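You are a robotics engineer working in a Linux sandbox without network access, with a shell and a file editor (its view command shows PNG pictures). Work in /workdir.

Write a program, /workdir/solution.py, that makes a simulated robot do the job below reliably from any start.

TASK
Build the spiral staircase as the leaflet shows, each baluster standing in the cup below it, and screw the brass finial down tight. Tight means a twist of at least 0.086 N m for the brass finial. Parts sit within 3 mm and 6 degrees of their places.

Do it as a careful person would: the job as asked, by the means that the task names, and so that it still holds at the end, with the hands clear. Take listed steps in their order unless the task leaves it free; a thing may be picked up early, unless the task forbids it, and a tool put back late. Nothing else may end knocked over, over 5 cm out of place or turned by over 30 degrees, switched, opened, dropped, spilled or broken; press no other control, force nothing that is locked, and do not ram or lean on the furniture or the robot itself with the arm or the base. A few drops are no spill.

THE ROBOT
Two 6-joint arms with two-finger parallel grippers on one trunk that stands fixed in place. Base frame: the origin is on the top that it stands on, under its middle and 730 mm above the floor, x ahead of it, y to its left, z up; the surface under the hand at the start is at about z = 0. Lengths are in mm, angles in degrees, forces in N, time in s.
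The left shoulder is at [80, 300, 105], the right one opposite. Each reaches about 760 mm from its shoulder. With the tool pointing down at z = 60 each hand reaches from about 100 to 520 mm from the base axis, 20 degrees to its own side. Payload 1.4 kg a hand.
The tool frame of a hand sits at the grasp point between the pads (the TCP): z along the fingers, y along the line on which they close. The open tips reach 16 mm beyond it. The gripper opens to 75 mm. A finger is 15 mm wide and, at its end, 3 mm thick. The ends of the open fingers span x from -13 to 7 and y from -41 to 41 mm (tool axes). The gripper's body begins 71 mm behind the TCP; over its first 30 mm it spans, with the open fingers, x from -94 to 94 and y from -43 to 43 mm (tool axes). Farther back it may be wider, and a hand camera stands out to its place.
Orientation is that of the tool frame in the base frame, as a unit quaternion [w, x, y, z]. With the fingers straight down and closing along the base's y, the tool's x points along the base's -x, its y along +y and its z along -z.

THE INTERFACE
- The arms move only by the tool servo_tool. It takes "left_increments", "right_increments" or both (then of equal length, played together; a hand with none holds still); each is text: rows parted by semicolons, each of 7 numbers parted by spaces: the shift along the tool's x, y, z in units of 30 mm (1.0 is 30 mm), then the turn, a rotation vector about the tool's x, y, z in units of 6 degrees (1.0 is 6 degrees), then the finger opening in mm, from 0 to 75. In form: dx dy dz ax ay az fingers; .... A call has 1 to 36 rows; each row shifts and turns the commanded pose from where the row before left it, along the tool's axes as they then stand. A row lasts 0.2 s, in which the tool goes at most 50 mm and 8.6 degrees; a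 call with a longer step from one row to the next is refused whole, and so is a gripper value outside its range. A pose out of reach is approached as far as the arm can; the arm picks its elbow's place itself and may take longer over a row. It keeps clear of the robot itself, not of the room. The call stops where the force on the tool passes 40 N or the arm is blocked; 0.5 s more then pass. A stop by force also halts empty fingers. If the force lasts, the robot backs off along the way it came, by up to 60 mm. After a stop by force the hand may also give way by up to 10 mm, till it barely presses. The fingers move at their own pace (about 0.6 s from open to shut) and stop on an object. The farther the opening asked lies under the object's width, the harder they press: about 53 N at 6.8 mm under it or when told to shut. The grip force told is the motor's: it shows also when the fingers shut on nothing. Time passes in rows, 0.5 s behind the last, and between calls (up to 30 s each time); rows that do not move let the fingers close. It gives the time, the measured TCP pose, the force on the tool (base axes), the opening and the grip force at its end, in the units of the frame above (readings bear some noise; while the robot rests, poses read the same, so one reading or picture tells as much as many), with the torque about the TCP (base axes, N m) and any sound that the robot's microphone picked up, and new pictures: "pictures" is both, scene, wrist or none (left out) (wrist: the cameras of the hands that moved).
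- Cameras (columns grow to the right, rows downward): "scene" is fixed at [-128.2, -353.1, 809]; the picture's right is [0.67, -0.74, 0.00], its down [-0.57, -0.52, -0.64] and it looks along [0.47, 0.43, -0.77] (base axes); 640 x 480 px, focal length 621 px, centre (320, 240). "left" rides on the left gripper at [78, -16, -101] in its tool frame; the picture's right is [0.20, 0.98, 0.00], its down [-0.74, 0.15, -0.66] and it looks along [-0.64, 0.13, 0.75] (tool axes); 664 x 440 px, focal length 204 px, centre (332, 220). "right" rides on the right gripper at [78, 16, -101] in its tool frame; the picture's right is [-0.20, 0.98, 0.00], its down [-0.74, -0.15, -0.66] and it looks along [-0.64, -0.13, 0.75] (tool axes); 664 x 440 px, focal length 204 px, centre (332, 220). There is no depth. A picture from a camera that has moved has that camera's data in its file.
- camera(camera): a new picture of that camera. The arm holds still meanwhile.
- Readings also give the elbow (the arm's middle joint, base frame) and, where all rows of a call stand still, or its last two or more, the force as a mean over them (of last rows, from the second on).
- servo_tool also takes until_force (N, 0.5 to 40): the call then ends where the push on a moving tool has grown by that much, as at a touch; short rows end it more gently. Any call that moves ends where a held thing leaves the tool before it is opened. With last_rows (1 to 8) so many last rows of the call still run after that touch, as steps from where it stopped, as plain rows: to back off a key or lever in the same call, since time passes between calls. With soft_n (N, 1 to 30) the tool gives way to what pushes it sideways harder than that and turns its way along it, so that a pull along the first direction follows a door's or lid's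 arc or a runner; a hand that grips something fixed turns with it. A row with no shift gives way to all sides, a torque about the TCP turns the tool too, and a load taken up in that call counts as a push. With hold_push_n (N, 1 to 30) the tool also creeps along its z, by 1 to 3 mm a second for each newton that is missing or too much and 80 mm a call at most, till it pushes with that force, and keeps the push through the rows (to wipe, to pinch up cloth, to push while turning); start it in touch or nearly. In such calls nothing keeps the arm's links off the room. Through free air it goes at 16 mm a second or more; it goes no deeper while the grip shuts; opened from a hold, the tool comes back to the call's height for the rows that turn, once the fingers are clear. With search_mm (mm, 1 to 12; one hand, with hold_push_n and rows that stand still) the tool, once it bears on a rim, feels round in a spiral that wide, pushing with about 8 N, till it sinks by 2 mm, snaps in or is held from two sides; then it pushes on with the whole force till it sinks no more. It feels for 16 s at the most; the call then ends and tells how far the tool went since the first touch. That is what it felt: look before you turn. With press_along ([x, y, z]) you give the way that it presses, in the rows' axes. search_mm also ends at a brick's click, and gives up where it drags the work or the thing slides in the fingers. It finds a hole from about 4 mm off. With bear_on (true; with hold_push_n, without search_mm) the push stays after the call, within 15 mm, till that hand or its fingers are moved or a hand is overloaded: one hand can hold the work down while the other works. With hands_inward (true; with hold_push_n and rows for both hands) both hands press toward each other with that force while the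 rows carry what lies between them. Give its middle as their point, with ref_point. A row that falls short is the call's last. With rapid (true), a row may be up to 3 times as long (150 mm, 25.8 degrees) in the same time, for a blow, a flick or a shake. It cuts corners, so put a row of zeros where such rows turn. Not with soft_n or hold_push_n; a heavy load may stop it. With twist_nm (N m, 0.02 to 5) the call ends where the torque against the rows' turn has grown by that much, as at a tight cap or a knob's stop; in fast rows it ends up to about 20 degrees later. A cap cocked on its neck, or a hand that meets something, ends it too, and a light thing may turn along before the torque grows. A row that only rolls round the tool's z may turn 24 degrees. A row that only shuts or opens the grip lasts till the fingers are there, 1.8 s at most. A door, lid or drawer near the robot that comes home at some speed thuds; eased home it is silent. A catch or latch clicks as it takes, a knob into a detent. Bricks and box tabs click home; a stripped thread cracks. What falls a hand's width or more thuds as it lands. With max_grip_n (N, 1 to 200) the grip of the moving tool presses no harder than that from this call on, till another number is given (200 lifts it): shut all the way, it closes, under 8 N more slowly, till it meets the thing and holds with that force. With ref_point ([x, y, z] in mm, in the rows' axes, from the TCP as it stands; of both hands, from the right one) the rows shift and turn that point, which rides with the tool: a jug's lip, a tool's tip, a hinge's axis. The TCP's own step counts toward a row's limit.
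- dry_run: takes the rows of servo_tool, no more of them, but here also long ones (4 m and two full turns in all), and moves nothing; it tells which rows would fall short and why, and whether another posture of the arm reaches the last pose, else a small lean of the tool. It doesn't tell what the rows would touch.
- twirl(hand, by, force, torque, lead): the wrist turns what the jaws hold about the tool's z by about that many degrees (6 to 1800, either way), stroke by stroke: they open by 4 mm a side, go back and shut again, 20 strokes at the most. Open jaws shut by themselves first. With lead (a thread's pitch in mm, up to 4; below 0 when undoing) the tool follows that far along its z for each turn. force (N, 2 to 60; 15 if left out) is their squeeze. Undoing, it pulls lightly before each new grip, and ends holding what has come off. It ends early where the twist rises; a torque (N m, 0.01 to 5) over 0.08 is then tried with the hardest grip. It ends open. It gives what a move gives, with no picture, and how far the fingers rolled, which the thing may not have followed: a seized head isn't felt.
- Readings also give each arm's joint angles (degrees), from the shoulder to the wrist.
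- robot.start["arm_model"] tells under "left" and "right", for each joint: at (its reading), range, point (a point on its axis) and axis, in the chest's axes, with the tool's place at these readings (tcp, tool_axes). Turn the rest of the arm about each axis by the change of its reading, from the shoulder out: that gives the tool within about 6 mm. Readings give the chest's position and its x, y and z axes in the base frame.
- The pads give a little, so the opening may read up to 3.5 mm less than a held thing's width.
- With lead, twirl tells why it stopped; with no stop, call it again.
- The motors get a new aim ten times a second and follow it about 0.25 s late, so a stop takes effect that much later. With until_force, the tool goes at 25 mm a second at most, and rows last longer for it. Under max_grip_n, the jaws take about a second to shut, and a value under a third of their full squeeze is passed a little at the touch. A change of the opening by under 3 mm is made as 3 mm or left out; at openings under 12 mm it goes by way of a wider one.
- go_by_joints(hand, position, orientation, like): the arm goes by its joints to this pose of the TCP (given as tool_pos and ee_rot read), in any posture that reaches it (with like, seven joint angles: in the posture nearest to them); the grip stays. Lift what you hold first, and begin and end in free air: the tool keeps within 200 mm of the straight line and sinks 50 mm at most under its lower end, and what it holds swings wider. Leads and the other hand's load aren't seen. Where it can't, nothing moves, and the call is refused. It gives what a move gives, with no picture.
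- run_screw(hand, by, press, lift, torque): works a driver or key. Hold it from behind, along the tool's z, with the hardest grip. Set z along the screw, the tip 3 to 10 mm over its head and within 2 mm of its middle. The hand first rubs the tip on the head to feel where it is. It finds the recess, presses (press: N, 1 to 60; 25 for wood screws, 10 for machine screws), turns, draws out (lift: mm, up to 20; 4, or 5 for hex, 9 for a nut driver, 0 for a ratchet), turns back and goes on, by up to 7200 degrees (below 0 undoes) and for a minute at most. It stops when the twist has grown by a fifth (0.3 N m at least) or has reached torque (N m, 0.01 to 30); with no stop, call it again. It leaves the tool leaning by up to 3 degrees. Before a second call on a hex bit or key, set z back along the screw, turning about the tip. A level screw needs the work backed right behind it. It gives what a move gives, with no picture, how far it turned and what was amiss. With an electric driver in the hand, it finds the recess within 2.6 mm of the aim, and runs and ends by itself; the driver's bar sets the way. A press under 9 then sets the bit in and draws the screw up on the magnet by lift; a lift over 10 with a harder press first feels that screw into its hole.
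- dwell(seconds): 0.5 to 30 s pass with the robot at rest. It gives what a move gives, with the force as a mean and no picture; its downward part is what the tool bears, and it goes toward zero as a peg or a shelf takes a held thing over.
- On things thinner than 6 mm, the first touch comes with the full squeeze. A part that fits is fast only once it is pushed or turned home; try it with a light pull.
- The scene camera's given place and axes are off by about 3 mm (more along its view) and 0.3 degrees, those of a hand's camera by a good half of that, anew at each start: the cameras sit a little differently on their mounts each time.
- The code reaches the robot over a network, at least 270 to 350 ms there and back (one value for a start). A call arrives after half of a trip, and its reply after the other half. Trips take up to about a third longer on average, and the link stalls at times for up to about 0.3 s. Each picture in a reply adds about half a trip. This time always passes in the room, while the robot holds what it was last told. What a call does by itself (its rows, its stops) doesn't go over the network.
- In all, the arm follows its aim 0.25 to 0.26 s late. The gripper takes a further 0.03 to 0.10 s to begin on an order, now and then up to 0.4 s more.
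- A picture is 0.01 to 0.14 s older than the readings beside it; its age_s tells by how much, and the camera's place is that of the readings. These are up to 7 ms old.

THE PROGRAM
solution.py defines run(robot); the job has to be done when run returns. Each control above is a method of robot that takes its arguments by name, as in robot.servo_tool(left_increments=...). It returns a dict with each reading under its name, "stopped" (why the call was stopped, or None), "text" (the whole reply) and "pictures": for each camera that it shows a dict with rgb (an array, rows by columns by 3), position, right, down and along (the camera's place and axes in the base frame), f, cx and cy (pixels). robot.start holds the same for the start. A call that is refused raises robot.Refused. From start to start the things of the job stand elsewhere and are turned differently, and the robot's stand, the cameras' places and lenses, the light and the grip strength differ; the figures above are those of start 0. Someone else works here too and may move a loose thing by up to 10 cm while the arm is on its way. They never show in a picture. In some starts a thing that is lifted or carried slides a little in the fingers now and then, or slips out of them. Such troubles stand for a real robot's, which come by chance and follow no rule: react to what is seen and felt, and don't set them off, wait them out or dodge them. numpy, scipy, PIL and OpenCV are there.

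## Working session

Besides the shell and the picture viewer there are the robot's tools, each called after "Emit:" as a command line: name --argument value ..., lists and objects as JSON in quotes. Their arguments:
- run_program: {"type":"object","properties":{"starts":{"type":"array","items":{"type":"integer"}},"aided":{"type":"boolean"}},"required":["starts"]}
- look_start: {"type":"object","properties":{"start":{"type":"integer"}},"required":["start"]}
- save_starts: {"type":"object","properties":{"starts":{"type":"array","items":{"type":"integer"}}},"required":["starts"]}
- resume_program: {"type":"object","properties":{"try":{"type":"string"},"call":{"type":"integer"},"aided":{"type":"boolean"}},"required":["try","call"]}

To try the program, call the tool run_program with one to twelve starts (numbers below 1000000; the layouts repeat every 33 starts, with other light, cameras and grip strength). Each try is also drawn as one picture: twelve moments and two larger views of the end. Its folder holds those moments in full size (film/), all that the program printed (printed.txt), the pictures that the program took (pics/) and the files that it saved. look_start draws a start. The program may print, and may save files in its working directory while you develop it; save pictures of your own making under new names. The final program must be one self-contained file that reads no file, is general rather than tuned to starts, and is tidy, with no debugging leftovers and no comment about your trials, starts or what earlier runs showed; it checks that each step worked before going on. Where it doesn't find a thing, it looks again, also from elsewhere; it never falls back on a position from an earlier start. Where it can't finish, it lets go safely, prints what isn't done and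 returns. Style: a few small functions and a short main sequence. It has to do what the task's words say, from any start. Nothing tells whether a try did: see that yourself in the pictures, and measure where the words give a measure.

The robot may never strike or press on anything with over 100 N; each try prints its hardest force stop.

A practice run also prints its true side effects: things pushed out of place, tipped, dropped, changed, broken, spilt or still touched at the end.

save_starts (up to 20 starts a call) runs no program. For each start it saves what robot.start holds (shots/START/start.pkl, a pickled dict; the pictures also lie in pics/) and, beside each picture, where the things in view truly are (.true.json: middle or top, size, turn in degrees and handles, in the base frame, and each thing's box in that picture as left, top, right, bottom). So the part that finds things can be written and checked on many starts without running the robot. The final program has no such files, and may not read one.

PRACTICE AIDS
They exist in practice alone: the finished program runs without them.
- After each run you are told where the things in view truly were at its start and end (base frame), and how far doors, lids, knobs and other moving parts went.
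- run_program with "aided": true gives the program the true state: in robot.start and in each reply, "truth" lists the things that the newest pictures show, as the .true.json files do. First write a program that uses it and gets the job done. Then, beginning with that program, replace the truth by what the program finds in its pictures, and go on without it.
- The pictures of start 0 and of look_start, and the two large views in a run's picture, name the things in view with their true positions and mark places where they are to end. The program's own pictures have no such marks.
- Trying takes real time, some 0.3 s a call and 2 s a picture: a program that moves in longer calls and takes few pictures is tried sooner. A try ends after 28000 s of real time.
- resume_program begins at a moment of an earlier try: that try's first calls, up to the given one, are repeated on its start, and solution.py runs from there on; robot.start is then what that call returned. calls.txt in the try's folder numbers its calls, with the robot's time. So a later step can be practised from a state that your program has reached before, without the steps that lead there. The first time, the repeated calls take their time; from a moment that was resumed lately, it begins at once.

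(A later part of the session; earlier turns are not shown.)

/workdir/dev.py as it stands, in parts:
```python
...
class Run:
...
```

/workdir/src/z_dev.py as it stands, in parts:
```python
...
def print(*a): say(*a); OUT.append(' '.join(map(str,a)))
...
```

```bash
cd /workdir && awk '$1+0>=290 && $1+0<=405' runs/040_start21/log.txt | grep -v -E "STEP|refit" | sed 's/  */ /g; s/ base \[.*//' | cut -c1-150; export OMP_NUM_THREADS=1; python - <<'E'
from dev import *
R=Run('040_start21')
for n,e in R.V.items():
    if 305<=n[0]<=405:
        T=[t for t in e['truth'] if 'tread' in t['name'] and 98<t['centre'][2]<125]; b=[t for t in e['truth'] if 'base' in t['name']]
        print(n[0],[(t['centre'],t['yaw'],t['tilt']) for t in T],b and (b[0]['centre'],b[0]['yaw']))
E
```

```text
 292 813 sight [ -0.1 0.6 157.4] a5.1 hand[0.7 1.5 1.1][ 0.9 0.3 -0.2] w2.9 lag[ 0.6 0.4 -0.6] Lt0.86 Lr0.95
 294 821 sight [ -0.7 1.2 141.2] a4.7 hand[0.7 2. 1. ][ 0.8 0.2 -0.4] w2.9 lag[ 0.8 0.1 -0.8] Lt0.83 Lr1.00
 294 821 lower [385.4 123. 65. ] ..
 307 850 lags -2 3 3 5 5 6 6 8 3 -2 -2 way [[142.0, 5.0], [7.0, 0.0]]
 307 850 set_home 0.0
 308 850 sight [0.1 0.1 4.9] a-3.5 hand[1.2 3.1 0.7][ 1. -1.2 -2.8] w2.9 lag[ 0.6 1.5 -1.6] Lt0.85 Lt0.89
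 310 854 sight [-0.1 -0.1 8.3] a1.3 hand[1.1 2.2 1. ][-0.4 -0.5 -1.4] w2.9 lag[ 0.3 -0.2 1.5] Lt0.84 Lt0.80
 314 867 accept False [-0.1 0. 0.5] [-1.5 -1.2 3.2] tread [396.9 95.8 103.1] y-84 T[403 94 103] y-84 t2 Lt0.88 Lt0.90
 314 867 take left tread@[386. 124. 66.] 78/70 True
 327 900 took hand[ 0.3 0.2 -0.4][-1.8 0.2 -2.6] w2.9 Lt0.74
 327 900 lower [386.4 123.6 65. ] [[6.8 0.3]
 329 909 lags -0 way [[7.0, 0.0], [7.0, 0.0]]
 329 909 set_home 0.0
 330 909 sight [0. 0. 6.6] a-3.0 hand[ 0.4 0. -0.3][-1.7 -0.1 -5.6] w2.9 lag[0.1 0.8 1.1] Lt0.74 Lt0.76
 332 913 sight [0.1 0.1 6.9] a-0.0 hand[ 0.4 0.3 -0.3][-1. -0.1 -5.4] w2.9 lag[-1. -0.6 -0.5] Lt0.78 Lt0.78
 336 926 accept False [-0.3 0. -0.2] [0.2 2. 6.9] tread [396.6 95. 101.1] y-81 T[404 93 101] y-81 t2 Lt0.93 Lt0.90
 336 926 take left tread@[385. 124. 65.] 78/50 True
 349 960 took hand[ 0.4 -1.1 2. ][-0.1 -0.2 0.1] w2.9 Lt0.82
 349 960 lower [385.5 123.6 65. ] ..
 351 968 lags -2 way [[7.0, 7.0], [7.0, 0.0]]
 351 968 set_home 0.0
 352 968 sight [0. 0.1 4.6] a-3.2 hand[ 0.4 -0.2 2.1][ 0.5 -1. -2.4] w2.9 lag[ 0.4 0.2 -2.5] Lt0.81 Lt0.89
 354 972 sight [-0.1 -0.2 6.8] a0.4 hand[ 0.3 -0.6 2.2][ 0.2 -0.4 -1.9] w2.9 lag[-0.6 -0.7 -0.2] Lt0.89 Lt0.92
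 358 985 accept False [ 0. -0.1 0.6] [-2. -1.2 2.7] tread [397.2 95.8 103.9] y-84 T[403 94 103] y-84 t2 Lt0.83 Lt0.89
 358 985 take left tread@[386. 124. 67.] 78/70 True
 372 1022 took hand[ 0.1 0.3 -1.2][-1.2 0.4 -1.5] w2.9 Lt0.77
 372 1022 lower [386.5 123.6 65. ] [[4.7 2. ]
 374 1030 lags -0 way [[5.0, 2.0], [7.0, 0.0]]
 374 1030 set_home 0.0
 375 1030 sight [ 0.1 -0.1 6.4] a-5.4 hand[ 0.3 0.3 -1. ][-1.8 0. -6.7] w2.9 lag[-1.2 -0.7 -0.3] Lt0.74 Lt0.75
 377 1035 sight [ 0. -0.1 7.5] a0.5 hand[ 0.2 0.4 -1. ][-1.3 0. -6.3] w2.9 lag[0.4 0.7 0.5] Lt0.73 Lt0.78
 381 1048 accept False [-0.1 -0.1 -0.4] [-0.1 1.8 6.9] tread [396.8 95. 100.7] y-81 T[403 93 101] y-82 t2 Lt0.90 Lt0.90
 381 1048 take left tread@[386. 124. 65.] 78/50 True
 393 1078 took hand[ 0.6 -0.3 2.3][ 0.1 -0.1 0.3] w2.9 Lt0.84
 393 1078 lower [385.8 123.7 65. ] ..
 395 1086 lags -3 way [[6.0, 6.0], [7.0, 0.0]]
 395 1086 set_home 0.0
 396 1086 sight [-0.2 -0. 2.2] a-2.0 hand[0.4 0.5 2.2][-1.7 -0.3 -1.3] w2.9 lag[-0. 0.2 -4.2] Lt0.85 Lt0.90
 400 1099 accept True [-0.2 -0.1 0.3] [-0.2 1.8 -1.1] tread [394.7 93.9 101.9] y-87 T[401 92 101] y-86 t2 Lt0.79 Lt0.89
 402 1110 restage right tread@[ 420. -140. 5.] -102/5 [131.3 132.9 2.8]
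 402 1110 take right tread@[ 420. -140. 5.] -102/5
308 [([401.0, 93.0, 106.0], -87.0, 1)] ([393.0, 122.0, 109.0], -103.0)
310 [([403.0, 93.0, 109.0], -83.0, 1)] ([393.0, 122.0, 109.0], -103.0)
314 [([403.0, 94.0, 103.0], -84.0, 2)] ([393.0, 122.0, 109.0], -103.0)
318 [([403.0, 94.0, 103.0], -84.0, 2)] ([393.0, 122.0, 109.0], -103.0)
320 [([403.0, 94.0, 103.0], -84.0, 2)] ([393.0, 122.0, 109.0], -103.0)
323 [([403.0, 94.0, 103.0], -84.0, 2)] ([393.0, 122.0, 109.0], -103.0)
327 [([403.0, 94.0, 108.0], -84.0, 2)] ([393.0, 122.0, 109.0], -103.0)
330 [([401.0, 93.0, 108.0], -85.0, 1)] ([393.0, 122.0, 109.0], -103.0)
332 [([402.0, 94.0, 109.0], -82.0, 1)] ([393.0, 122.0, 109.0], -103.0)
336 [([404.0, 93.0, 101.0], -81.0, 2)] ([393.0, 122.0, 109.0], -103.0)
340 [([404.0, 93.0, 101.0], -81.0, 2)] ([393.0, 122.0, 109.0], -103.0)
342 [([404.0, 93.0, 101.0], -81.0, 2)] ([393.0, 122.0, 109.0], -103.0)
345 [([404.0, 93.0, 101.0], -81.0, 2)] ([393.0, 122.0, 109.0], -103.0)
349 [([404.0, 94.0, 107.0], -80.0, 2)] ([393.0, 122.0, 109.0], -103.0)
352 [([400.0, 93.0, 106.0], -87.0, 1)] ([393.0, 122.0, 109.0], -103.0)
354 [([402.0, 93.0, 108.0], -84.0, 1)] ([393.0, 122.0, 109.0], -103.0)
358 [([403.0, 94.0, 103.0], -84.0, 2)] ([393.0, 122.0, 109.0], -103.0)
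362 [([403.0, 94.0, 103.0], -84.0, 2)] ([393.0, 122.0, 109.0], -103.0)
364 [([403.0, 94.0, 103.0], -84.0, 2)] ([393.0, 122.0, 109.0], -103.0)
367 [([403.0, 94.0, 103.0], -84.0, 2)] ([393.0, 122.0, 109.0], -103.0)
372 [([403.0, 94.0, 106.0], -85.0, 2)] ([393.0, 122.0, 109.0], -103.0)
375 [([401.0, 93.0, 108.0], -87.0, 0)] ([393.0, 122.0, 109.0], -103.0)
377 [([403.0, 94.0, 109.0], -81.0, 1)] ([393.0, 122.0, 109.0], -103.0)
381 [([403.0, 93.0, 101.0], -82.0, 2)] ([393.0, 122.0, 109.0], -103.0)
385 [([403.0, 93.0, 101.0], -82.0, 2)] ([393.0, 122.0, 109.0], -103.0)
387 [([403.0, 93.0, 101.0], -82.0, 2)] ([393.0, 122.0, 109.0], -103.0)
389 [([403.0, 93.0, 101.0], -82.0, 2)] ([393.0, 122.0, 109.0], -103.0)
393 [([404.0, 93.0, 106.0], -81.0, 2)] ([393.0, 122.0, 109.0], -103.0)
396 [([400.0, 93.0, 104.0], -88.0, 1)] ([393.0, 122.0, 109.0], -103.0)
400 [([401.0, 92.0, 101.0], -86.0, 2)] ([393.0, 122.0, 109.0], -103.0)
```

```bash
cd /workdir; wc -l src/*.py; cat mk.sh; cat tmp/sub.py; cat src/a_geometry.py src/c_arm.py
```

```text
   154 src/a_geometry.py
   351 src/b_vision.py
   147 src/b_zparts.py
   162 src/c_arm.py
   166 src/d_room.py
   125 src/e_find.py
   148 src/f_survey.py
   177 src/g_plan.py
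   455 src/h_work.py
    67 src/i_main.py
   110 src/z_dev.py
  2062 total
#!/bin/sh
# ./mk.sh final | ./mk.sh 'LIMIT=3;TROUBLES=2' [RUN CALL]
cd /workdir
if [ "$1" = final ]; then cat src/[a-y]_*.py > solution.py; else cat src/[a-z]_*.py > solution.py; echo "$1" >> solution.py; fi
if [ -n "$2" ]; then python - "$2" "$3" >> solution.py <<'PY'
import pickle,glob,sys,base64
e=[e for e in pickle.load(open(glob.glob('/workdir/runs/%s*'%sys.argv[1])[0]+'/log.pkl','rb')) if e['tag']=='state' and e['n']==int(sys.argv[2])][0]
print('STATE=%r'%base64.b64encode(e['blob']))
PY
fi
python -m py_compile solution.py && wc -l solution.py
def sub(f,a,b,n=1):
    f='/workdir/src/'+f if '/' not in f else f
    s=open(f).read(); assert s.count(a)==n,(f,a,s.count(a)); open(f,'w').write(s.replace(a,b))
"""Builds the spiral staircase: newel post, seven treads, landing, sleeve and finial."""
from collections import Counter
from contextlib import suppress
from functools import cached_property, lru_cache
from itertools import chain, product

import cv2
import numpy as np
from numpy.linalg import inv, norm
from scipy.optimize import least_squares
from scipy.sparse.csgraph import dijkstra
from scipy.spatial import ConvexHull


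class Trouble(Exception):
    """A step that did not work."""


# ---------------------------------------------------------------- poses (4 x 4, mm and degrees)

def shift(x=0.0, y=0.0, z=0.0):
    pose = np.eye(4)
    pose[:3, 3] = x, y, z
    return pose


def turn(x=0.0, y=0.0, z=0.0):
    pose = np.eye(4)
    pose[:3, :3] = cv2.Rodrigues(np.radians([x, y, z]))[0]
    return pose


def rotation(pose):
    return np.degrees(cv2.Rodrigues(np.ascontiguousarray(pose[:3, :3]))[0].ravel())


def about(point, motion):
    return shift(*point) @ motion @ shift(*-np.asarray(point))


def place(pose, points):
    """Points, or beads (x, y, z, radius), carried by a pose or by each of an array of poses."""
    points = np.asarray(points, float)
    offset = pose[..., :3, 3] if pose.ndim == 2 else pose[..., None, :3, 3]
    moved = points[..., :3] @ np.swapaxes(pose[..., :3, :3], -1, -2) + offset
    return np.concatenate([moved, points[..., 3:] + 0 * moved[..., :1]], -1)


def unit(vectors):
    return vectors / (norm(vectors, axis=-1, keepdims=True) + 1e-9)


def polar(radius, angle, z):
    return np.array([radius * np.cos(np.radians(angle)), radius * np.sin(np.radians(angle)), z])


def bearing(vector):
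    return np.degrees(np.arctan2(vector[1], vector[0]))


def wrap(angle):
    return (angle + 180) % 360 - 180


def between(start, end, step=10.0, angle=4.0):
    """Poses along the straight way from start (left out) to end."""
    move, spin = end[:3, 3] - start[:3, 3], rotation(inv(start) @ end)
    count = int(np.ceil(max(norm(move) / step, norm(spin) / angle, 1e-6)))
    return [shift(*move * i / count) @ start @ turn(*spin * i / count) for i in range(1, count + 1)]


def from_reading(position, quaternion):
    w, axis = quaternion[0], np.array(quaternion[1:])
    return shift(*position) @ turn(*unit(axis) * np.degrees(2 * np.arctan2(norm(axis), w)))


def upright(direction):
    """The least turn that makes a direction point up."""
    return turn(*unit(np.cross(direction, (0, 0, 1))) * np.degrees(np.arccos(unit(direction)[2])))


def quaternion_of(pose):
    spin = rotation(pose)
    half = np.radians(norm(spin)) / 2
    return [float(v) for v in (np.cos(half), *unit(spin) * np.sin(half))]


# ---------------------------------------------------------------- kinematics

DOWN = np.diag([-1.0, 1, -1, 1])
LOWEST = np.array([-148, -88, 20, -88, 2, -118.0])
HIGHEST = np.array([173, 118, 175, 88, 178, 118.0])
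WRIST_TO_TCP = np.array([44, 0, 166.3])


def tool(position, heading, lean):
    """Tool pose whose fingers lean from straight down toward the heading, the camera trailing."""
    return shift(*position) @ turn(z=heading) @ turn(y=-lean) @ DOWN


def backed(poses, distance):
    """Tool poses drawn back and up."""
    poses = np.array(poses)
    poses[..., :3, 3] += distance * unit([0, 0, 1] - poses[..., :3, 2])
    return poses


def joint_turns(axis, angles):
    a, b = (axis + 1) % 3, (axis + 2) % 3
    poses = np.zeros(np.shape(angles) + (4, 4)) + np.eye(4)
    cos, sin = np.cos(np.radians(angles)), np.sin(np.radians(angles))
    poses[..., a, a], poses[..., a, b], poses[..., b, a], poses[..., b, b] = cos, -sin, sin, cos
    return poses


def links(side, joints):
    """Frames of shoulder, elbow, forearm's end and tool; side is 1 for the left arm, -1 for the right."""
    q = np.moveaxis(np.asarray(joints, float), -1, 0)
    shoulder = shift(60, 300 * side, 105) @ joint_turns(2, -side * q[0]) @ shift(x=20)
    elbow = shoulder @ joint_turns(1, q[1]) @ shift(z=264)
    forearm = elbow @ joint_turns(1, q[2] - 90) @ shift(245, 0, 60)
    wrist = forearm @ joint_turns(1, q[3] - 90) @ shift(z=-74) @ joint_turns(0, side * (q[4] - 90))
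    return shoulder, elbow, forearm, wrist @ joint_turns(2, side * q[5]) @ DOWN @ shift(*WRIST_TO_TCP)


def forward(side, joints):
    return links(side, joints)[-1]


def inverse(side, poses):
    """Joint angles for tool poses; beyond their limits where a pose is out of reach."""
    poses = np.asarray(poses)
    wrist = poses[..., :3, 3] - poses[..., :3, :3] @ WRIST_TO_TCP - [60, 300 * side, 105]
    azimuth = np.degrees(np.arctan2(wrist[..., 1], wrist[..., 0]))
    local = joint_turns(2, -azimuth) @ poses @ DOWN
    pitch = np.arctan2(local[..., 0, 2], local[..., 2, 2])
    swing = np.arcsin(np.clip(-local[..., 1, 2], -1, 1))
    roll = np.arctan2(local[..., 1, 0], local[..., 1, 1])
    x = np.hypot(wrist[..., 0], wrist[..., 1]) - 20 + 74 * np.sin(pitch)
    z = wrist[..., 2] + 74 * np.cos(pitch)
    forearm = np.hypot(245, 60)
    cos = (x * x + z * z - 264 ** 2 - forearm ** 2) / (2 * 264 * forearm)
    bend = np.arccos(np.clip(cos, -1, 1)) - np.arccosh(np.maximum(cos, 1))
    q2 = np.degrees(np.arctan2(x, z) - np.arctan2(forearm * np.sin(bend), 264 + forearm * cos))
    q3 = np.degrees(bend + np.arctan2(60, 245))
    return np.stack([-side * azimuth, q2, q3, np.degrees(pitch) + 180 - q2 - q3,
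                     90 + side * np.degrees(swing), side * np.degrees(roll)], -1)


def slack(joints):
    """Degrees left to the nearest joint limit."""
    return np.minimum(joints - LOWEST, HIGHEST - joints).min(-1)


# ---------------------------------------------------------------- arms

FRICTION = np.array([0.45, 0.75, 1.0, 1.1, 0.7, 0.7])  # degrees by which each joint trails its command
SHAKE = FRICTION * [1, 1, -1, 1, 1, 1]


def shaken(path, strength=1.2):
    """A path with a light shake, which keeps the joints from sticking."""
    return [*(joints + strength * (-1) ** (i // 2) * SHAKE for i, joints in enumerate(path)), path[-1]]


class Arm:
    """One arm. Poses are true ones: `bias` corrects the joint readings, `stand` the place of its foot."""

    def __init__(self, robot, name):
        self.robot, self.name, self.side = robot, name, 1 if name == "left" else -1
        self.root = np.array([60, 300 * self.side, 0])
        self.reply, self.opening, self.mishaps = robot.start, 75.0, 0
        self.threaded = False  # whether what it holds is on the pole or in its socket
        self.load = self.hold = None  # the part in the hand, with its pose in the tool's frame, and the grip on it
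        self.grasp = np.eye(4)  # that pose as it was first measured
        self.bias, self.stand, self.droop = np.zeros(6), np.eye(4), np.zeros(6)
        self.aim = self.sent = self.reading()
        self.mount = self.given_mount = inv(self.pose()) @ camera_pose(robot.start["pictures"][name])

    def reading(self):
        return np.delete(self.reply[self.name + "_joint angles"], 2)

    def width(self):
        return self.reply[self.name + "_opening"]

    def holding(self):
        return self.hold is not None and max(2, self.hold.width - 4) < self.width() < self.hold.width + 4

    def rehold(self):
        """Counts the grip as a new one if the part has turned in the fingers."""
        if self.load and norm(rotation(self.hold.pose @ self.load.pose)) > 5:
            self.hold = Grip(inv(self.load.pose), self.hold.width, self.hold.cost)

    def frames(self, joints):
        return [self.stand @ frame for frame in links(self.side, joints + self.bias)]

    def pose(self):
        return self.frames(self.reading())[-1]

    def goal(self):
        return self.frames(self.aim)[-1]

    def lag(self):
        """By how much the tool stays above its goal."""
        return (self.pose() - self.goal())[2, 3]

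    def tips(self, pose):
        """How high the fingertips are at a tool pose."""
        return place(pose, hand_solids(self.opening)[0].corners)[:, 2].min()

    def solve(self, poses):
        return inverse(self.side, inv(self.stand) @ poses) - self.bias

    def anchor(self):
        """Ties the robot's commanded pose to the aim kept here."""
        self.sent, self.droop = np.clip(self.aim, LOWEST + 0.5, HIGHEST - 0.5), np.zeros(6)
        pose = forward(self.side, self.sent)
        self.reply = self.robot.go_by_joints(hand=self.name, position=pose[:3, 3].tolist(), orientation=quaternion_of(pose))

    def follow(self, path, **options):
        """Moves through joint positions, one to a row."""
        for first in range(0, len(path), 36):
            part = np.array(path[first:first + 36])
            sent = np.clip(part - self.droop, LOWEST + 0.5, HIGHEST - 0.5)
            poses = forward(self.side, [self.sent, *sent])
            rows = [[*step[:3, 3] / 30, *rotation(step) / 6, self.opening] for step in inv(poses[:-1]) @ poses[1:]]
            text = ";".join(" ".join(f"{value:.6f}" for value in row) for row in rows)
            self.reply = self.robot.servo_tool(**{self.name + "_increments": text}, **options)
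            self.aim, self.sent = part[-1], sent[-1]
            if self.reply["stopped"] or any("reach" in key for key in self.reply):
                self.aim = self.sent = self.reading()
                raise Trouble(f"the {self.name} arm was stopped: {self.reply['stopped'] or 'out of reach'}")
            if self.load and not self.holding():
                raise Trouble(f"the {self.load.kind.name} has slipped from the {self.name} hand")

    def swing(self, start, end, step=35.0):
        """The rows of a straight way in joint space."""
        for count in range(1, 200):
            path = np.linspace(start, end, count + 1)
            poses = forward(self.side, path)
            if all(norm(move[:3, 3]) <= step and norm(rotation(move)) <= 7 for move in inv(poses[:-1]) @ poses[1:]):
                break
        return list(path[1:])

    def checked(self, path):
        if slack(np.array(path)).min() < -1.5:
            raise Trouble(f"the {self.name} arm cannot reach a pose")
        return list(path)

    def rows(self, poses):
        return self.checked(self.solve(poses))

    def line(self, pose, step=10.0, angle=4.0):
        """The rows of a straight way in space."""
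        return self.rows(between(self.goal(), pose, step, angle))

    def settle(self, path=(), strength=1.5):
        """Follows the path, then frees the joints from their friction with a fading shake."""
        end = path[-1] if len(path) else self.aim
        sizes = np.repeat(np.linspace(strength, 0.6, 6) * (-1) ** np.arange(6), 2)
        self.follow([*path, *(end + size * SHAKE for size in sizes), end])

    def tremble(self, path, strength=1.2):
        self.settle(shaken(path, strength), strength)

    def trim(self, tolerance=2.0):
        """Makes up for the sag of the joints, in free air."""
        for _ in range(2):
            if norm((self.pose() - self.goal())[:3, 3]) > tolerance:
                self.droop = np.clip(self.droop + 0.7 * (self.reading() - self.aim), -1.5, 1.5)
                self.settle()

    def reach(self, pose, tolerance=2.0):
        """Goes straight to a pose through free air."""
        start = self.goal()
        self.settle(self.line(pose))
        if norm((self.pose() - pose)[:3, 3]) > 16:
            self.settle(self.line(start))
            raise Trouble(f"something is in the way of the {self.name} hand")
        self.trim(tolerance)

    def grip(self, opening, force=200):
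        self.opening = opening
        self.follow([self.aim], max_grip_n=force)

    def look(self):
        view = View(self.robot.camera(camera=self.name)["pictures"][self.name])
        view.arm, view.joints, view.opening = self, self.reading(), round(self.width())
        return self.place_view(view)

    def place_view(self, view):
        pose = self.frames(view.joints)[-1]
        view.pose, view.hand = pose @ self.mount, [(hand_solids(view.opening), pose)]
        return view


def calibrate(arm, sightings, bases):
    """Corrects an arm's model by its (joints, base in the camera, index into bases) sightings.

    The first pose of the base stays as it is. Gives the others refined, and how badly it all agrees."""
    joints, seen, indices = (np.array(column) for column in zip(*sightings))
    doubt = np.r_[np.repeat([2.5, 1.5, 0.2, 20, 1], [6, 3, 3, 3, 2]), np.tile([30, 30, 2, 1, 1, 10], len(bases) - 1)]

    def apply(x):
        arm.bias, arm.mount = x[:6].copy(), arm.given_mount @ shift(*x[6:9]) @ turn(*x[9:12])
        arm.stand = shift(*x[12:15]) @ about(arm.root, turn(*x[15:17]))
        return np.array([bases[0], *(base @ shift(*by[:3]) @ turn(*by[3:]) for base, by in zip(bases[1:], x[17:].reshape(-1, 6)))])

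    def misses(x):
        poses = apply(x)[indices] @ inv(arm.mount @ seen)
        return np.r_[np.ravel(arm.solve(poses) - joints) / 0.15, x / doubt]

    fit = least_squares(misses, 0 * doubt, loss="soft_l1", x_scale=doubt, max_nfev=40)
    return list(apply(fit.x)), fit.cost
```

```bash
cd /workdir; cat src/b_zparts.py src/d_room.py
```

```text
# ---------------------------------------------------------------- the parts (origin: bottom of the bore) and the hand

REACH, RISE, PITCH = 61.0, 17.0, 30.0  # from the pole to a baluster; height and angle from one tread to the next
KNOB, RAIL_END = (REACH, 0, 70.6), (55.8, -24.7, 57.1)
LANDING_POSTS = (0, 26.8, 53.6, 80.6)
FIRST_CUP, SOCKET = -75.0, -108.0  # bearings on the base


def plate(last):
    angles = np.linspace(-4, last, 6)
    return Solid([(polar(68, a, z), polar(2, a, z)) for a in angles for z in (13, RISE)])


def baluster(angle):
    foot = polar(REACH, angle, 0)
    return [post(foot, 1.73, RISE, 72), ball(foot + [0, 0, 73.4], 2.4, GREEN)]


def string(start, end, radius, spacing=7):
    """Beads (x, y, z, radius) along a line."""
    count = round(norm(np.subtract(end, start)) / spacing) + 1
    return np.c_[np.linspace(start, end, count), np.full(count, radius)]


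def plate_beads(last):
    return [(*polar(r, a, 15), 6) for r in (30, 47, 62) for a in np.linspace(8, last - 5, round(r * last / 700))]


class Grip:
    """A way to take a part: the tool's pose in the part's frame, the part's width there, and how unwelcome it is.

    Once the fingers have closed it counts as its `held` grip: a slanted one turns the part, a round part has no front."""

    def __init__(self, pose, width, cost, held=None, play=16):
        self.pose, self.width, self.cost, self.held, self.opening = pose, width, cost, held or self, round(width + play)


def grips(point, headings, leans, width, back=0, cost=0, slant=None):
    square = [Grip(tool(point, heading, lean) @ shift(z=-back), width, cost) for heading in headings for lean in leans]
    return square + [Grip(about(point, turn(*side * np.array(slant))) @ grip.pose, width, cost + 50, grip, 28)
                     for grip in square if slant for side in (-1, -0.5, 0.5, 1)]


def round_grips(height, width, leans, back=0):
    """The grips on a round part: from all sides as it stands, and from above as it lies."""
    standing = grips((0, 0, height), [0], leans, width, back)
    return [*standing, *(Grip(turn(z=a) @ grip.pose, width, 0, grip) for grip in standing for a in range(20, 360, 20)),
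            *grips((0, 0, height), [0], range(60, 136, 15), width, 7, 10, slant=(36, 0, 0)),
            *grips((0, 0, height), [180], range(-135, -44, 15), width, 7, 20, slant=(36, 0, 0))]


class Kind:
    """A sort of part: solids for fitting its outline, beads for finding it and for keeping clear of it.

    ups: the directions that may point up as it lies on the table, the handiest first."""

    def __init__(self, name, height, solids, beads, more_beads=(), ups=((-1, 0, 0),), grips=(), holder=(), crown=()):
        self.name, self.height, self.solids, self.colour, self.grips = name, height, solids, solids[0].colour, grips
        self.skeleton, self.beads = np.vstack(beads), np.vstack([*beads, *more_beads])
        self.corners = np.vstack([solid.corners for solid in solids])
        self.at_rest, self.seated = [*solids, *holder], [*solids, *crown]  # with what shows close by before and after the job
        self.round = not self.beads[:, :2].any()
        self.share = 0.42 if self.colour == BRASS else 0.62  # of its outline that has to show for it to count as found
        self.proud = 7.0 if self.colour == BRASS else 0.0  # how far over its seat it stands until it is screwed down
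        self.rests = [self.resting(np.array(up, float)) for up in [(0, 0, 1), *ups]]

    def resting(self, up):
        """The pose in which it lies on the table with a direction up and its first bead over the origin."""
        pose = upright(up)
        return shift(*-place(pose, self.beads[0])[:2], -place(pose, self.corners)[:, 2].min()) @ pose


STEP = [post((0, 0, 0), 8.85, 0, RISE), box((8, 54.9), (-1.5, 1.5), (1.3, 13), GREEN),
        post((REACH, 0, 0), 1.73, 1.5, 13), bar(KNOB, RAIL_END, 1.46), *baluster(0)]
STEP_BEADS = [(0, 0, 8.5, 10.5), string((18, 0, 6), (48, 0, 6), 5, 10),
              string((REACH, 0, 24), (REACH, 0, 73), 2.5), string(KNOB, RAIL_END, 2)[1:]]
STEP_GRIPS = [*grips((REACH, 0, 34), range(-200, -34, 15), (50, 58, 68), 3.5, back=10, cost=15),
              *grips((0, 0, 11), (*range(-30, 61, 15), *range(150, 241, 15)), (-20, 0, 20, 40, 56, 62), 17.7, back=9, cost=15),
              *grips((58.4, -12.4, 60), (-12, 168), range(-20, 61, 10), 28.4, cost=30)]
SPARE_GRIPS = [grip for z in (40, 52) for side in (1, -1)  # for a tread or the landing that has fallen over or lies in a corner
               for grip in grips((REACH, 0, z), range(0, 360, 15), side * np.r_[38, 30:151:15], 3.5, back=10, cost=60)]
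RAILS = [(polar(REACH, a, 70.2), polar(REACH, b, 70.2)) for a, b in zip(LANDING_POSTS, LANDING_POSTS[1:])]
LEANS = (40, 50, 60, 70, 35, 20, 5, -10, -25)

TREAD = Kind("tread", RISE, [*STEP, plate(34.5), post(polar(REACH, PITCH, 0), 4.55, RISE, 20.3)],
             STEP_BEADS, plate_beads(34.5), [(-6, -30, 95), (-12, 92, 38), (59, 38, -71), (40, -75, -52)],
             [*grips(polar(REACH, -3.5, 62), (78, -102), LEANS, 3.5, slant=(0, 0, 36)), *STEP_GRIPS])
LANDING = Kind("landing", RISE, [*STEP, plate(86), *(bar(*ends, 1.46) for ends in RAILS),
                                 *(solid for angle in LANDING_POSTS[1:] for solid in baluster(angle))],
               [*STEP_BEADS, *(string(*ends, 2)[1:-1] for ends in RAILS),
                *(string(polar(REACH, a, 24), polar(REACH, a, 73), 2.5) for a in LANDING_POSTS[1:])],
               plate_beads(86), [(-5, -19, 98), (-12, 92, 38), (98, -20, -7), (-84, -53, -8), (59, 46, -67)],
               [*grips(polar(REACH, 77, 62), (157, -23), LEANS, 3.5, slant=(0, 0, 36)),
                *(grip for a in LANDING_POSTS[:3] for grip in grips(polar(59.5, a, 62), (a + 90, a - 90), LEANS, 6)),
                *STEP_GRIPS])
SLEEVE = Kind("sleeve", 56, [post((0, 0, 0), 6.5, 0, 56)], [string((0, 0, 6), (0, 0, 51), 7)],
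              grips=round_grips(42, 13, (40, 50, 20)), crown=[post((0, 0, 0), 2.8, 56, 68, BRASS)])
NEWEL = Kind("newel post", 68, [post((0, 0, 0), 3.45, 10, 57), post((0, 0, 0), 2.45, 0, 10), ball((0, 0, 63.3), 4.3, BRASS)],
             [string((0, 0, 16), (0, 0, 58), 4.5)], [(0, 0, 4, 4.5), (0, 0, 65, 5)],
             grips=round_grips(44, 7, (30, 40, 20)), holder=[post((0, 0, 0), 7, -1, 15, None)])
FINIAL = Kind("finial", 34, [post((0, 0, 0), 8.3, 0, 17, BRASS), ball((0, 0, 26.6), 7.4, BRASS)],
              [string((0, 0, 5), (0, 0, 27), 9)], ups=[(-1, 0, 0), (-1, 0, 0.35), (-1, 0, -0.35)],
              grips=[*round_grips(10, 16.6, (45,), 7),
                     *(Grip(turn(y=-90) @ grip.pose, 34, 40) for grip in grips((17, 0, 0), (90, -90), range(-20, 50, 15), 34, 7))])
BASE = Kind("base", 0, [post(polar(REACH, SOCKET, 0), 6, 0, 10), post(polar(REACH, FIRST_CUP, 0), 4.4, 0, 3.5)],
            [string((0, 0, 0), (0, 0, POLE - 3), 4),
             *(string((x, -66, -12), (x, 66, -12), 15, 22) for x in range(-66, 67, 22))])
ORDER = [NEWEL, *[TREAD] * 7, LANDING, SLEEVE, FINIAL]


class Part:
    """A part and its pose; `lost` if it has to be looked for."""

    def __init__(self, kind, pose, lost=False):
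        self.kind, self.pose, self.lost = kind, pose, lost

    def beads(self):
        return place(self.pose, self.kind.beads)

    def middle(self):
        return place(self.pose, self.kind.skeleton[:, :3]).mean(0)

    def side(self):
        """The number of the rest that it lies in: more than 1 if a tread or the landing has fallen over."""
        return 1 if self.kind.round else 1 + int(np.argmax([rest[2, :3] @ self.pose[2, :3] for rest in self.kind.rests[1:]]))

    def lying(self):
        return self.kind.round and abs(self.pose[2, 2]) < 0.7

    def topple(self):
        """Tips it over its lowest corner into the nearest rest."""
        rest, corners = self.kind.rests[self.side()], place(self.pose, self.kind.corners)
        self.pose = about(corners[corners[:, 2].argmin()], upright(self.pose[:3, :3] @ rest[2, :3])) @ self.pose
        self.pose[2, 3] = rest[2, 3]


@lru_cache(maxsize=None)
def hand_solids(opening):
    """The fingers and the gripper's body, in the tool's frame."""
    sections = [(16, -6, 0, 3), (-12, -24, 0, 8), (-45, -50, 3, 22), (-71, -72, 3, 25)]
    fingers = [Solid([(x, side * (opening / 2 + y), z) for z, back, inner, outer in sections
                      for x in (back, 7) for y in (inner, outer)]) for side in (1, -1)]
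    half = max(45, opening / 2 + 26)
    body = Solid([(x, y, z) for x, front in ((-96, -58), (9, -69)) for y in (-half, half) for z in (front, -97)])
    return [*fingers, body, post((-44, 0, 0), 32, -135, -95, None)]


# ---------------------------------------------------------------- keeping clear of things

LINK_BEADS = [[(-20, 0, -75, 48), (0, 0, 0, 52)],
              [(0, 0, -205, 42), (0, 0, -150, 36), (0, 0, -100, 36), (0, 0, -55, 48), (0, 0, 0, 58)],
              [(-205, 0, -15, 50), (-155, 0, 0, 36), (-105, 0, 0, 36), (-55, 0, 0, 42), (0, 0, 0, 60)],
              [(-44, 0, -125, 42), (-44, 0, -170, 42), (-105, 0, -168, 48)]]
HAND_BEADS = [(-44, 0, -85, 66), (-22, 0, -45, 60), (0, 0, 0, 44)]
MAST = np.vstack([(0, 0, 15, 50), (0, 0, 60, 50), string((-10, 0, 100), (-110, 0, 520), 42, 35)])
BEHIND = string((-215, -500, 185), (-215, 700, 185), 70, 50)  # where an elbow would meet what stands behind the robot


def arm_beads(arm, joints):
    """Beads round an arm's links and its camera (the last four), and the tool's pose."""
    frames = arm.frames(joints)
    camera = [(x, -18 * arm.side, -116, radius) for x, radius in ((10, 12), (35, 12), (60, 12), (90, 24))]
    groups = [place(frame, beads) for frame, beads in zip(frames, LINK_BEADS)]
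    return np.concatenate([*groups, place(frames[-1], camera)], -2), frames[-1]


def bead_gaps(beads, others):
    """For each set of beads, the narrowest gap to the other beads."""
    beads, others = np.float32(beads), np.float32(others)
    squares = ((beads[..., :3] ** 2).sum(-1)[..., None] + (others[..., None, :, :3] ** 2).sum(-1)
               - 2 * beads[..., :3] @ np.swapaxes(others[..., :3], -1, -2))
    return ((np.sqrt(abs(squares)) - others[..., None, :, 3]).min(-1) - beads[..., 3]).min(-1)


def plane_gaps(beads, planes):
    """For each set of beads, the narrowest gap to the convex body that the planes bound."""
    planes = np.asarray(planes, float)
    return ((beads[..., :3] @ planes[:, :3].T + planes[:, 3]).max(-1) - beads[..., 3]).min(-1)


def hand_gaps(beads, poses, opening):
    """For each tool pose and its set of beads, the narrowest gap between them and the hand."""
    local = place(inv(poses), beads)
    rows, columns = np.nonzero((abs(local[..., :3] - [-44, 0, -60]) - local[..., 3:] < [72, 75, 96]).all(-1))
    gaps = np.full(len(poses), 40.0)
    for solid in hand_solids(opening):
        np.minimum.at(gaps, rows, plane_gaps(local[rows, columns, None], solid.planes))
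    return gaps


def widening(gaps):
    """The gaps that a way has to keep as it leaves its first position, however narrow that is."""
    first, steps = np.minimum(gaps[0], max(gaps[0].min(), 3)), np.arange(len(gaps))[:, None]
    return np.minimum(np.minimum(np.maximum(first, 3) + 8 * steps / steps[-1], first + 2 * steps) - 1, 14)


def trail(before, end):
    """The chain of nodes that a shortest-path search found to the end."""
    return [end] if before[end] < 0 else [*trail(before, before[end]), end]


class Room:
    """The arms, and everything that they have to keep clear of."""

    def __init__(self, robot):
        self.robot, self.dice = robot, np.random.default_rng(0)
        self.left, self.right = self.arms = Arm(robot, "left"), Arm(robot, "right")
        self.loose, self.built, self.walls, self.failures = [], [], [], Counter()
        self.margin = 3  # the least comfort that plans allow
        self.shunned = []  # beads round each space in which something may be that has not been found

    @property
    def base(self):
        return self.built[0].pose

    @property
    def parts(self):
        return self.built + self.loose

    def missing(self, kind):
        known = [*self.parts, *(arm.load for arm in self.arms if arm.load)]
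        return ORDER.count(kind) - sum(part.kind is kind for part in known)

    def over_base(self, part):
        return abs(place(inv(self.base), part.middle())[:2]).max() < 75

    def scene(self):
        return View(self.robot.camera(camera="scene")["pictures"]["scene"])

    def move_base(self, pose):
        motion = pose @ inv(self.base)
        for part in self.built:
            part.pose = motion @ part.pose

    def next_seat(self, kind):
        """Where the next part belongs, and how far above that it meets the socket or the pole."""
        if kind is NEWEL:
            return self.base @ shift(*polar(REACH, SOCKET, 0)), 10.0
        height = sum(part.kind.height for part in self.built[2:])
        return self.base @ shift(z=height) @ turn(z=FIRST_CUP + PITCH * len(self.built[2:])), POLE - height

    def gaps(self, arm, joints, opening=None, load=None, parts=None, floor=-8):
        """For each joint position, the gaps to all sorts of obstacles. load: a part with its pose in the tool's frame."""
        joints, opening = np.atleast_2d(joints), round(arm.opening if opening is None else opening)
        other = self.right if arm is self.left else self.left
        others, other_pose = arm_beads(other, other.aim)
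        others = np.vstack([others, place(other_pose, HAND_BEADS), *([place(other_pose, other.load.beads())] if other.load else [])])
        things = np.vstack([place(arm.stand, MAST), place(arm.stand, BEHIND), others + [0, 0, 0, 15],
                            *(part.beads() for part in (self.parts if parts is None else parts))])
        corners = np.pad(np.vstack([solid.corners for solid in hand_solids(opening)]), ((0, 0), (0, 1)))
        gaps = np.full((len(joints), 4 + len(self.shunned) + len(self.walls)), -99.0)
        possible = np.flatnonzero(slack(joints) >= 0.5)
        for first in range(0, len(possible), 64):
            beads, poses = arm_beads(arm, joints[possible[first:first + 64]])
            moving = beads[:, 2:] if load is None else np.hstack([beads[:, 2:], place(poses, load.beads())])
            outermost = np.hstack([moving, place(poses, corners)])
            gaps[possible[first:first + 64]] = np.transpose([
                *(np.minimum(bead_gaps(moving, group), hand_gaps(group, poses, opening)) for group in (things, *self.shunned)),
                np.minimum(bead_gaps(moving[:, 13:], beads[:, :6]), hand_gaps(beads[:, :6], poses, opening)) - 8,
                plane_gaps(outermost[:, 9:], [(0, 0, 1, -floor)]), plane_gaps(beads[:, 2:], [(0, 0, 1, -12)]),
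                *(plane_gaps(outermost, wall) for wall in self.walls)])
        return gaps

    def clearance(self, arm, joints, **options):
        return self.gaps(arm, joints, **options).min(1)

    def comfort(self, arm, poses, **options):
        """For any array of tool poses, the lesser of the gap to other things and the play left in the joints."""
        joints = arm.solve(poses).reshape(-1, 6)
        return np.minimum(self.clearance(arm, joints, **options), 2 * slack(joints) - 4).reshape(np.shape(poses)[:-2])

    def route(self, arm, goal, floor, extra, leeway):
        """Joint positions by which straight moves lead to the goal, or None.

        extra: the number of additional stops near each end; leeway: by how much the gaps may be narrower than usual."""
        @lru_cache(maxsize=None)
        def free(i, j):
            way = np.linspace(stops[i], stops[j], int(abs(stops[i] - stops[j]).max() / 2.5) + 2)
            gaps = self.gaps(arm, way, load=arm.load, floor=floor)
            return (gaps + leeway >= np.minimum(widening(gaps), widening(gaps[::-1])[::-1])).all()

        stops = arm.solve([tool(arm.root + polar(radius, azimuth, z), azimuth, lean) for azimuth in range(-100, 101, 20)
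                           for radius in (170, 250, 340, 430) for z, lean in ((160, 10), (240, 30), (320, 45), (270, 70))])
        for end in (arm.aim, goal) if extra else ():
            poses = [shift(*self.dice.normal(0, 0.4 * far, 3)) @ backed(arm.frames(end)[-1], far) for far in np.linspace(15, 90, extra)]
            stops = np.vstack([stops, arm.solve(poses), self.dice.normal(end, 14, (extra, 6))])
        stops = stops[self.clearance(arm, stops, load=arm.load, floor=floor) + 2 * leeway > 15]
        stops = np.clip([arm.aim, *stops, goal], LOWEST + 1, HIGHEST - 1)
        lengths = norm(stops[:, None] - stops, axis=2) + 10
        for _ in range(600):
            way = trail(dijkstra(lengths, indices=0, return_predecessors=True)[1], len(stops) - 1)
            blocked = [leg for leg in zip(way, way[1:]) if not free(*leg)]
            if not blocked:
                return stops[way] if way[0] == 0 else None
            lengths[tuple(np.transpose(blocked))] = 0

    def travel(self, arm, goal, floor=20):
        """Takes the arm to a joint position and lets it come to rest there."""
        for extra, leeway in ((0, 0), (60, 0), (60, 3), (60, 6))[:2 + 2 * bool(arm.mishaps)]:
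            route = self.route(arm, arm.checked([goal])[0], floor, extra, leeway)
            if route is not None:
                arm.anchor()
                return arm.settle([row for start, end in zip(route, route[1:]) for row in (*arm.swing(start, end), end)])
        raise Trouble(f"the {arm.name} arm finds no free way")

    def park(self, arm):
        """Folds an arm out of the other's way."""
        places = arm.solve([tool(arm.root + polar(180, arm.side * azimuth, 250), arm.side * azimuth, 35) for azimuth in (20, 0, -20)])
        goal = places[np.argmax(self.clearance(arm, places, load=arm.load) > 20)]
        if abs(goal - arm.aim).max() > 1:
            self.travel(arm, goal)
```

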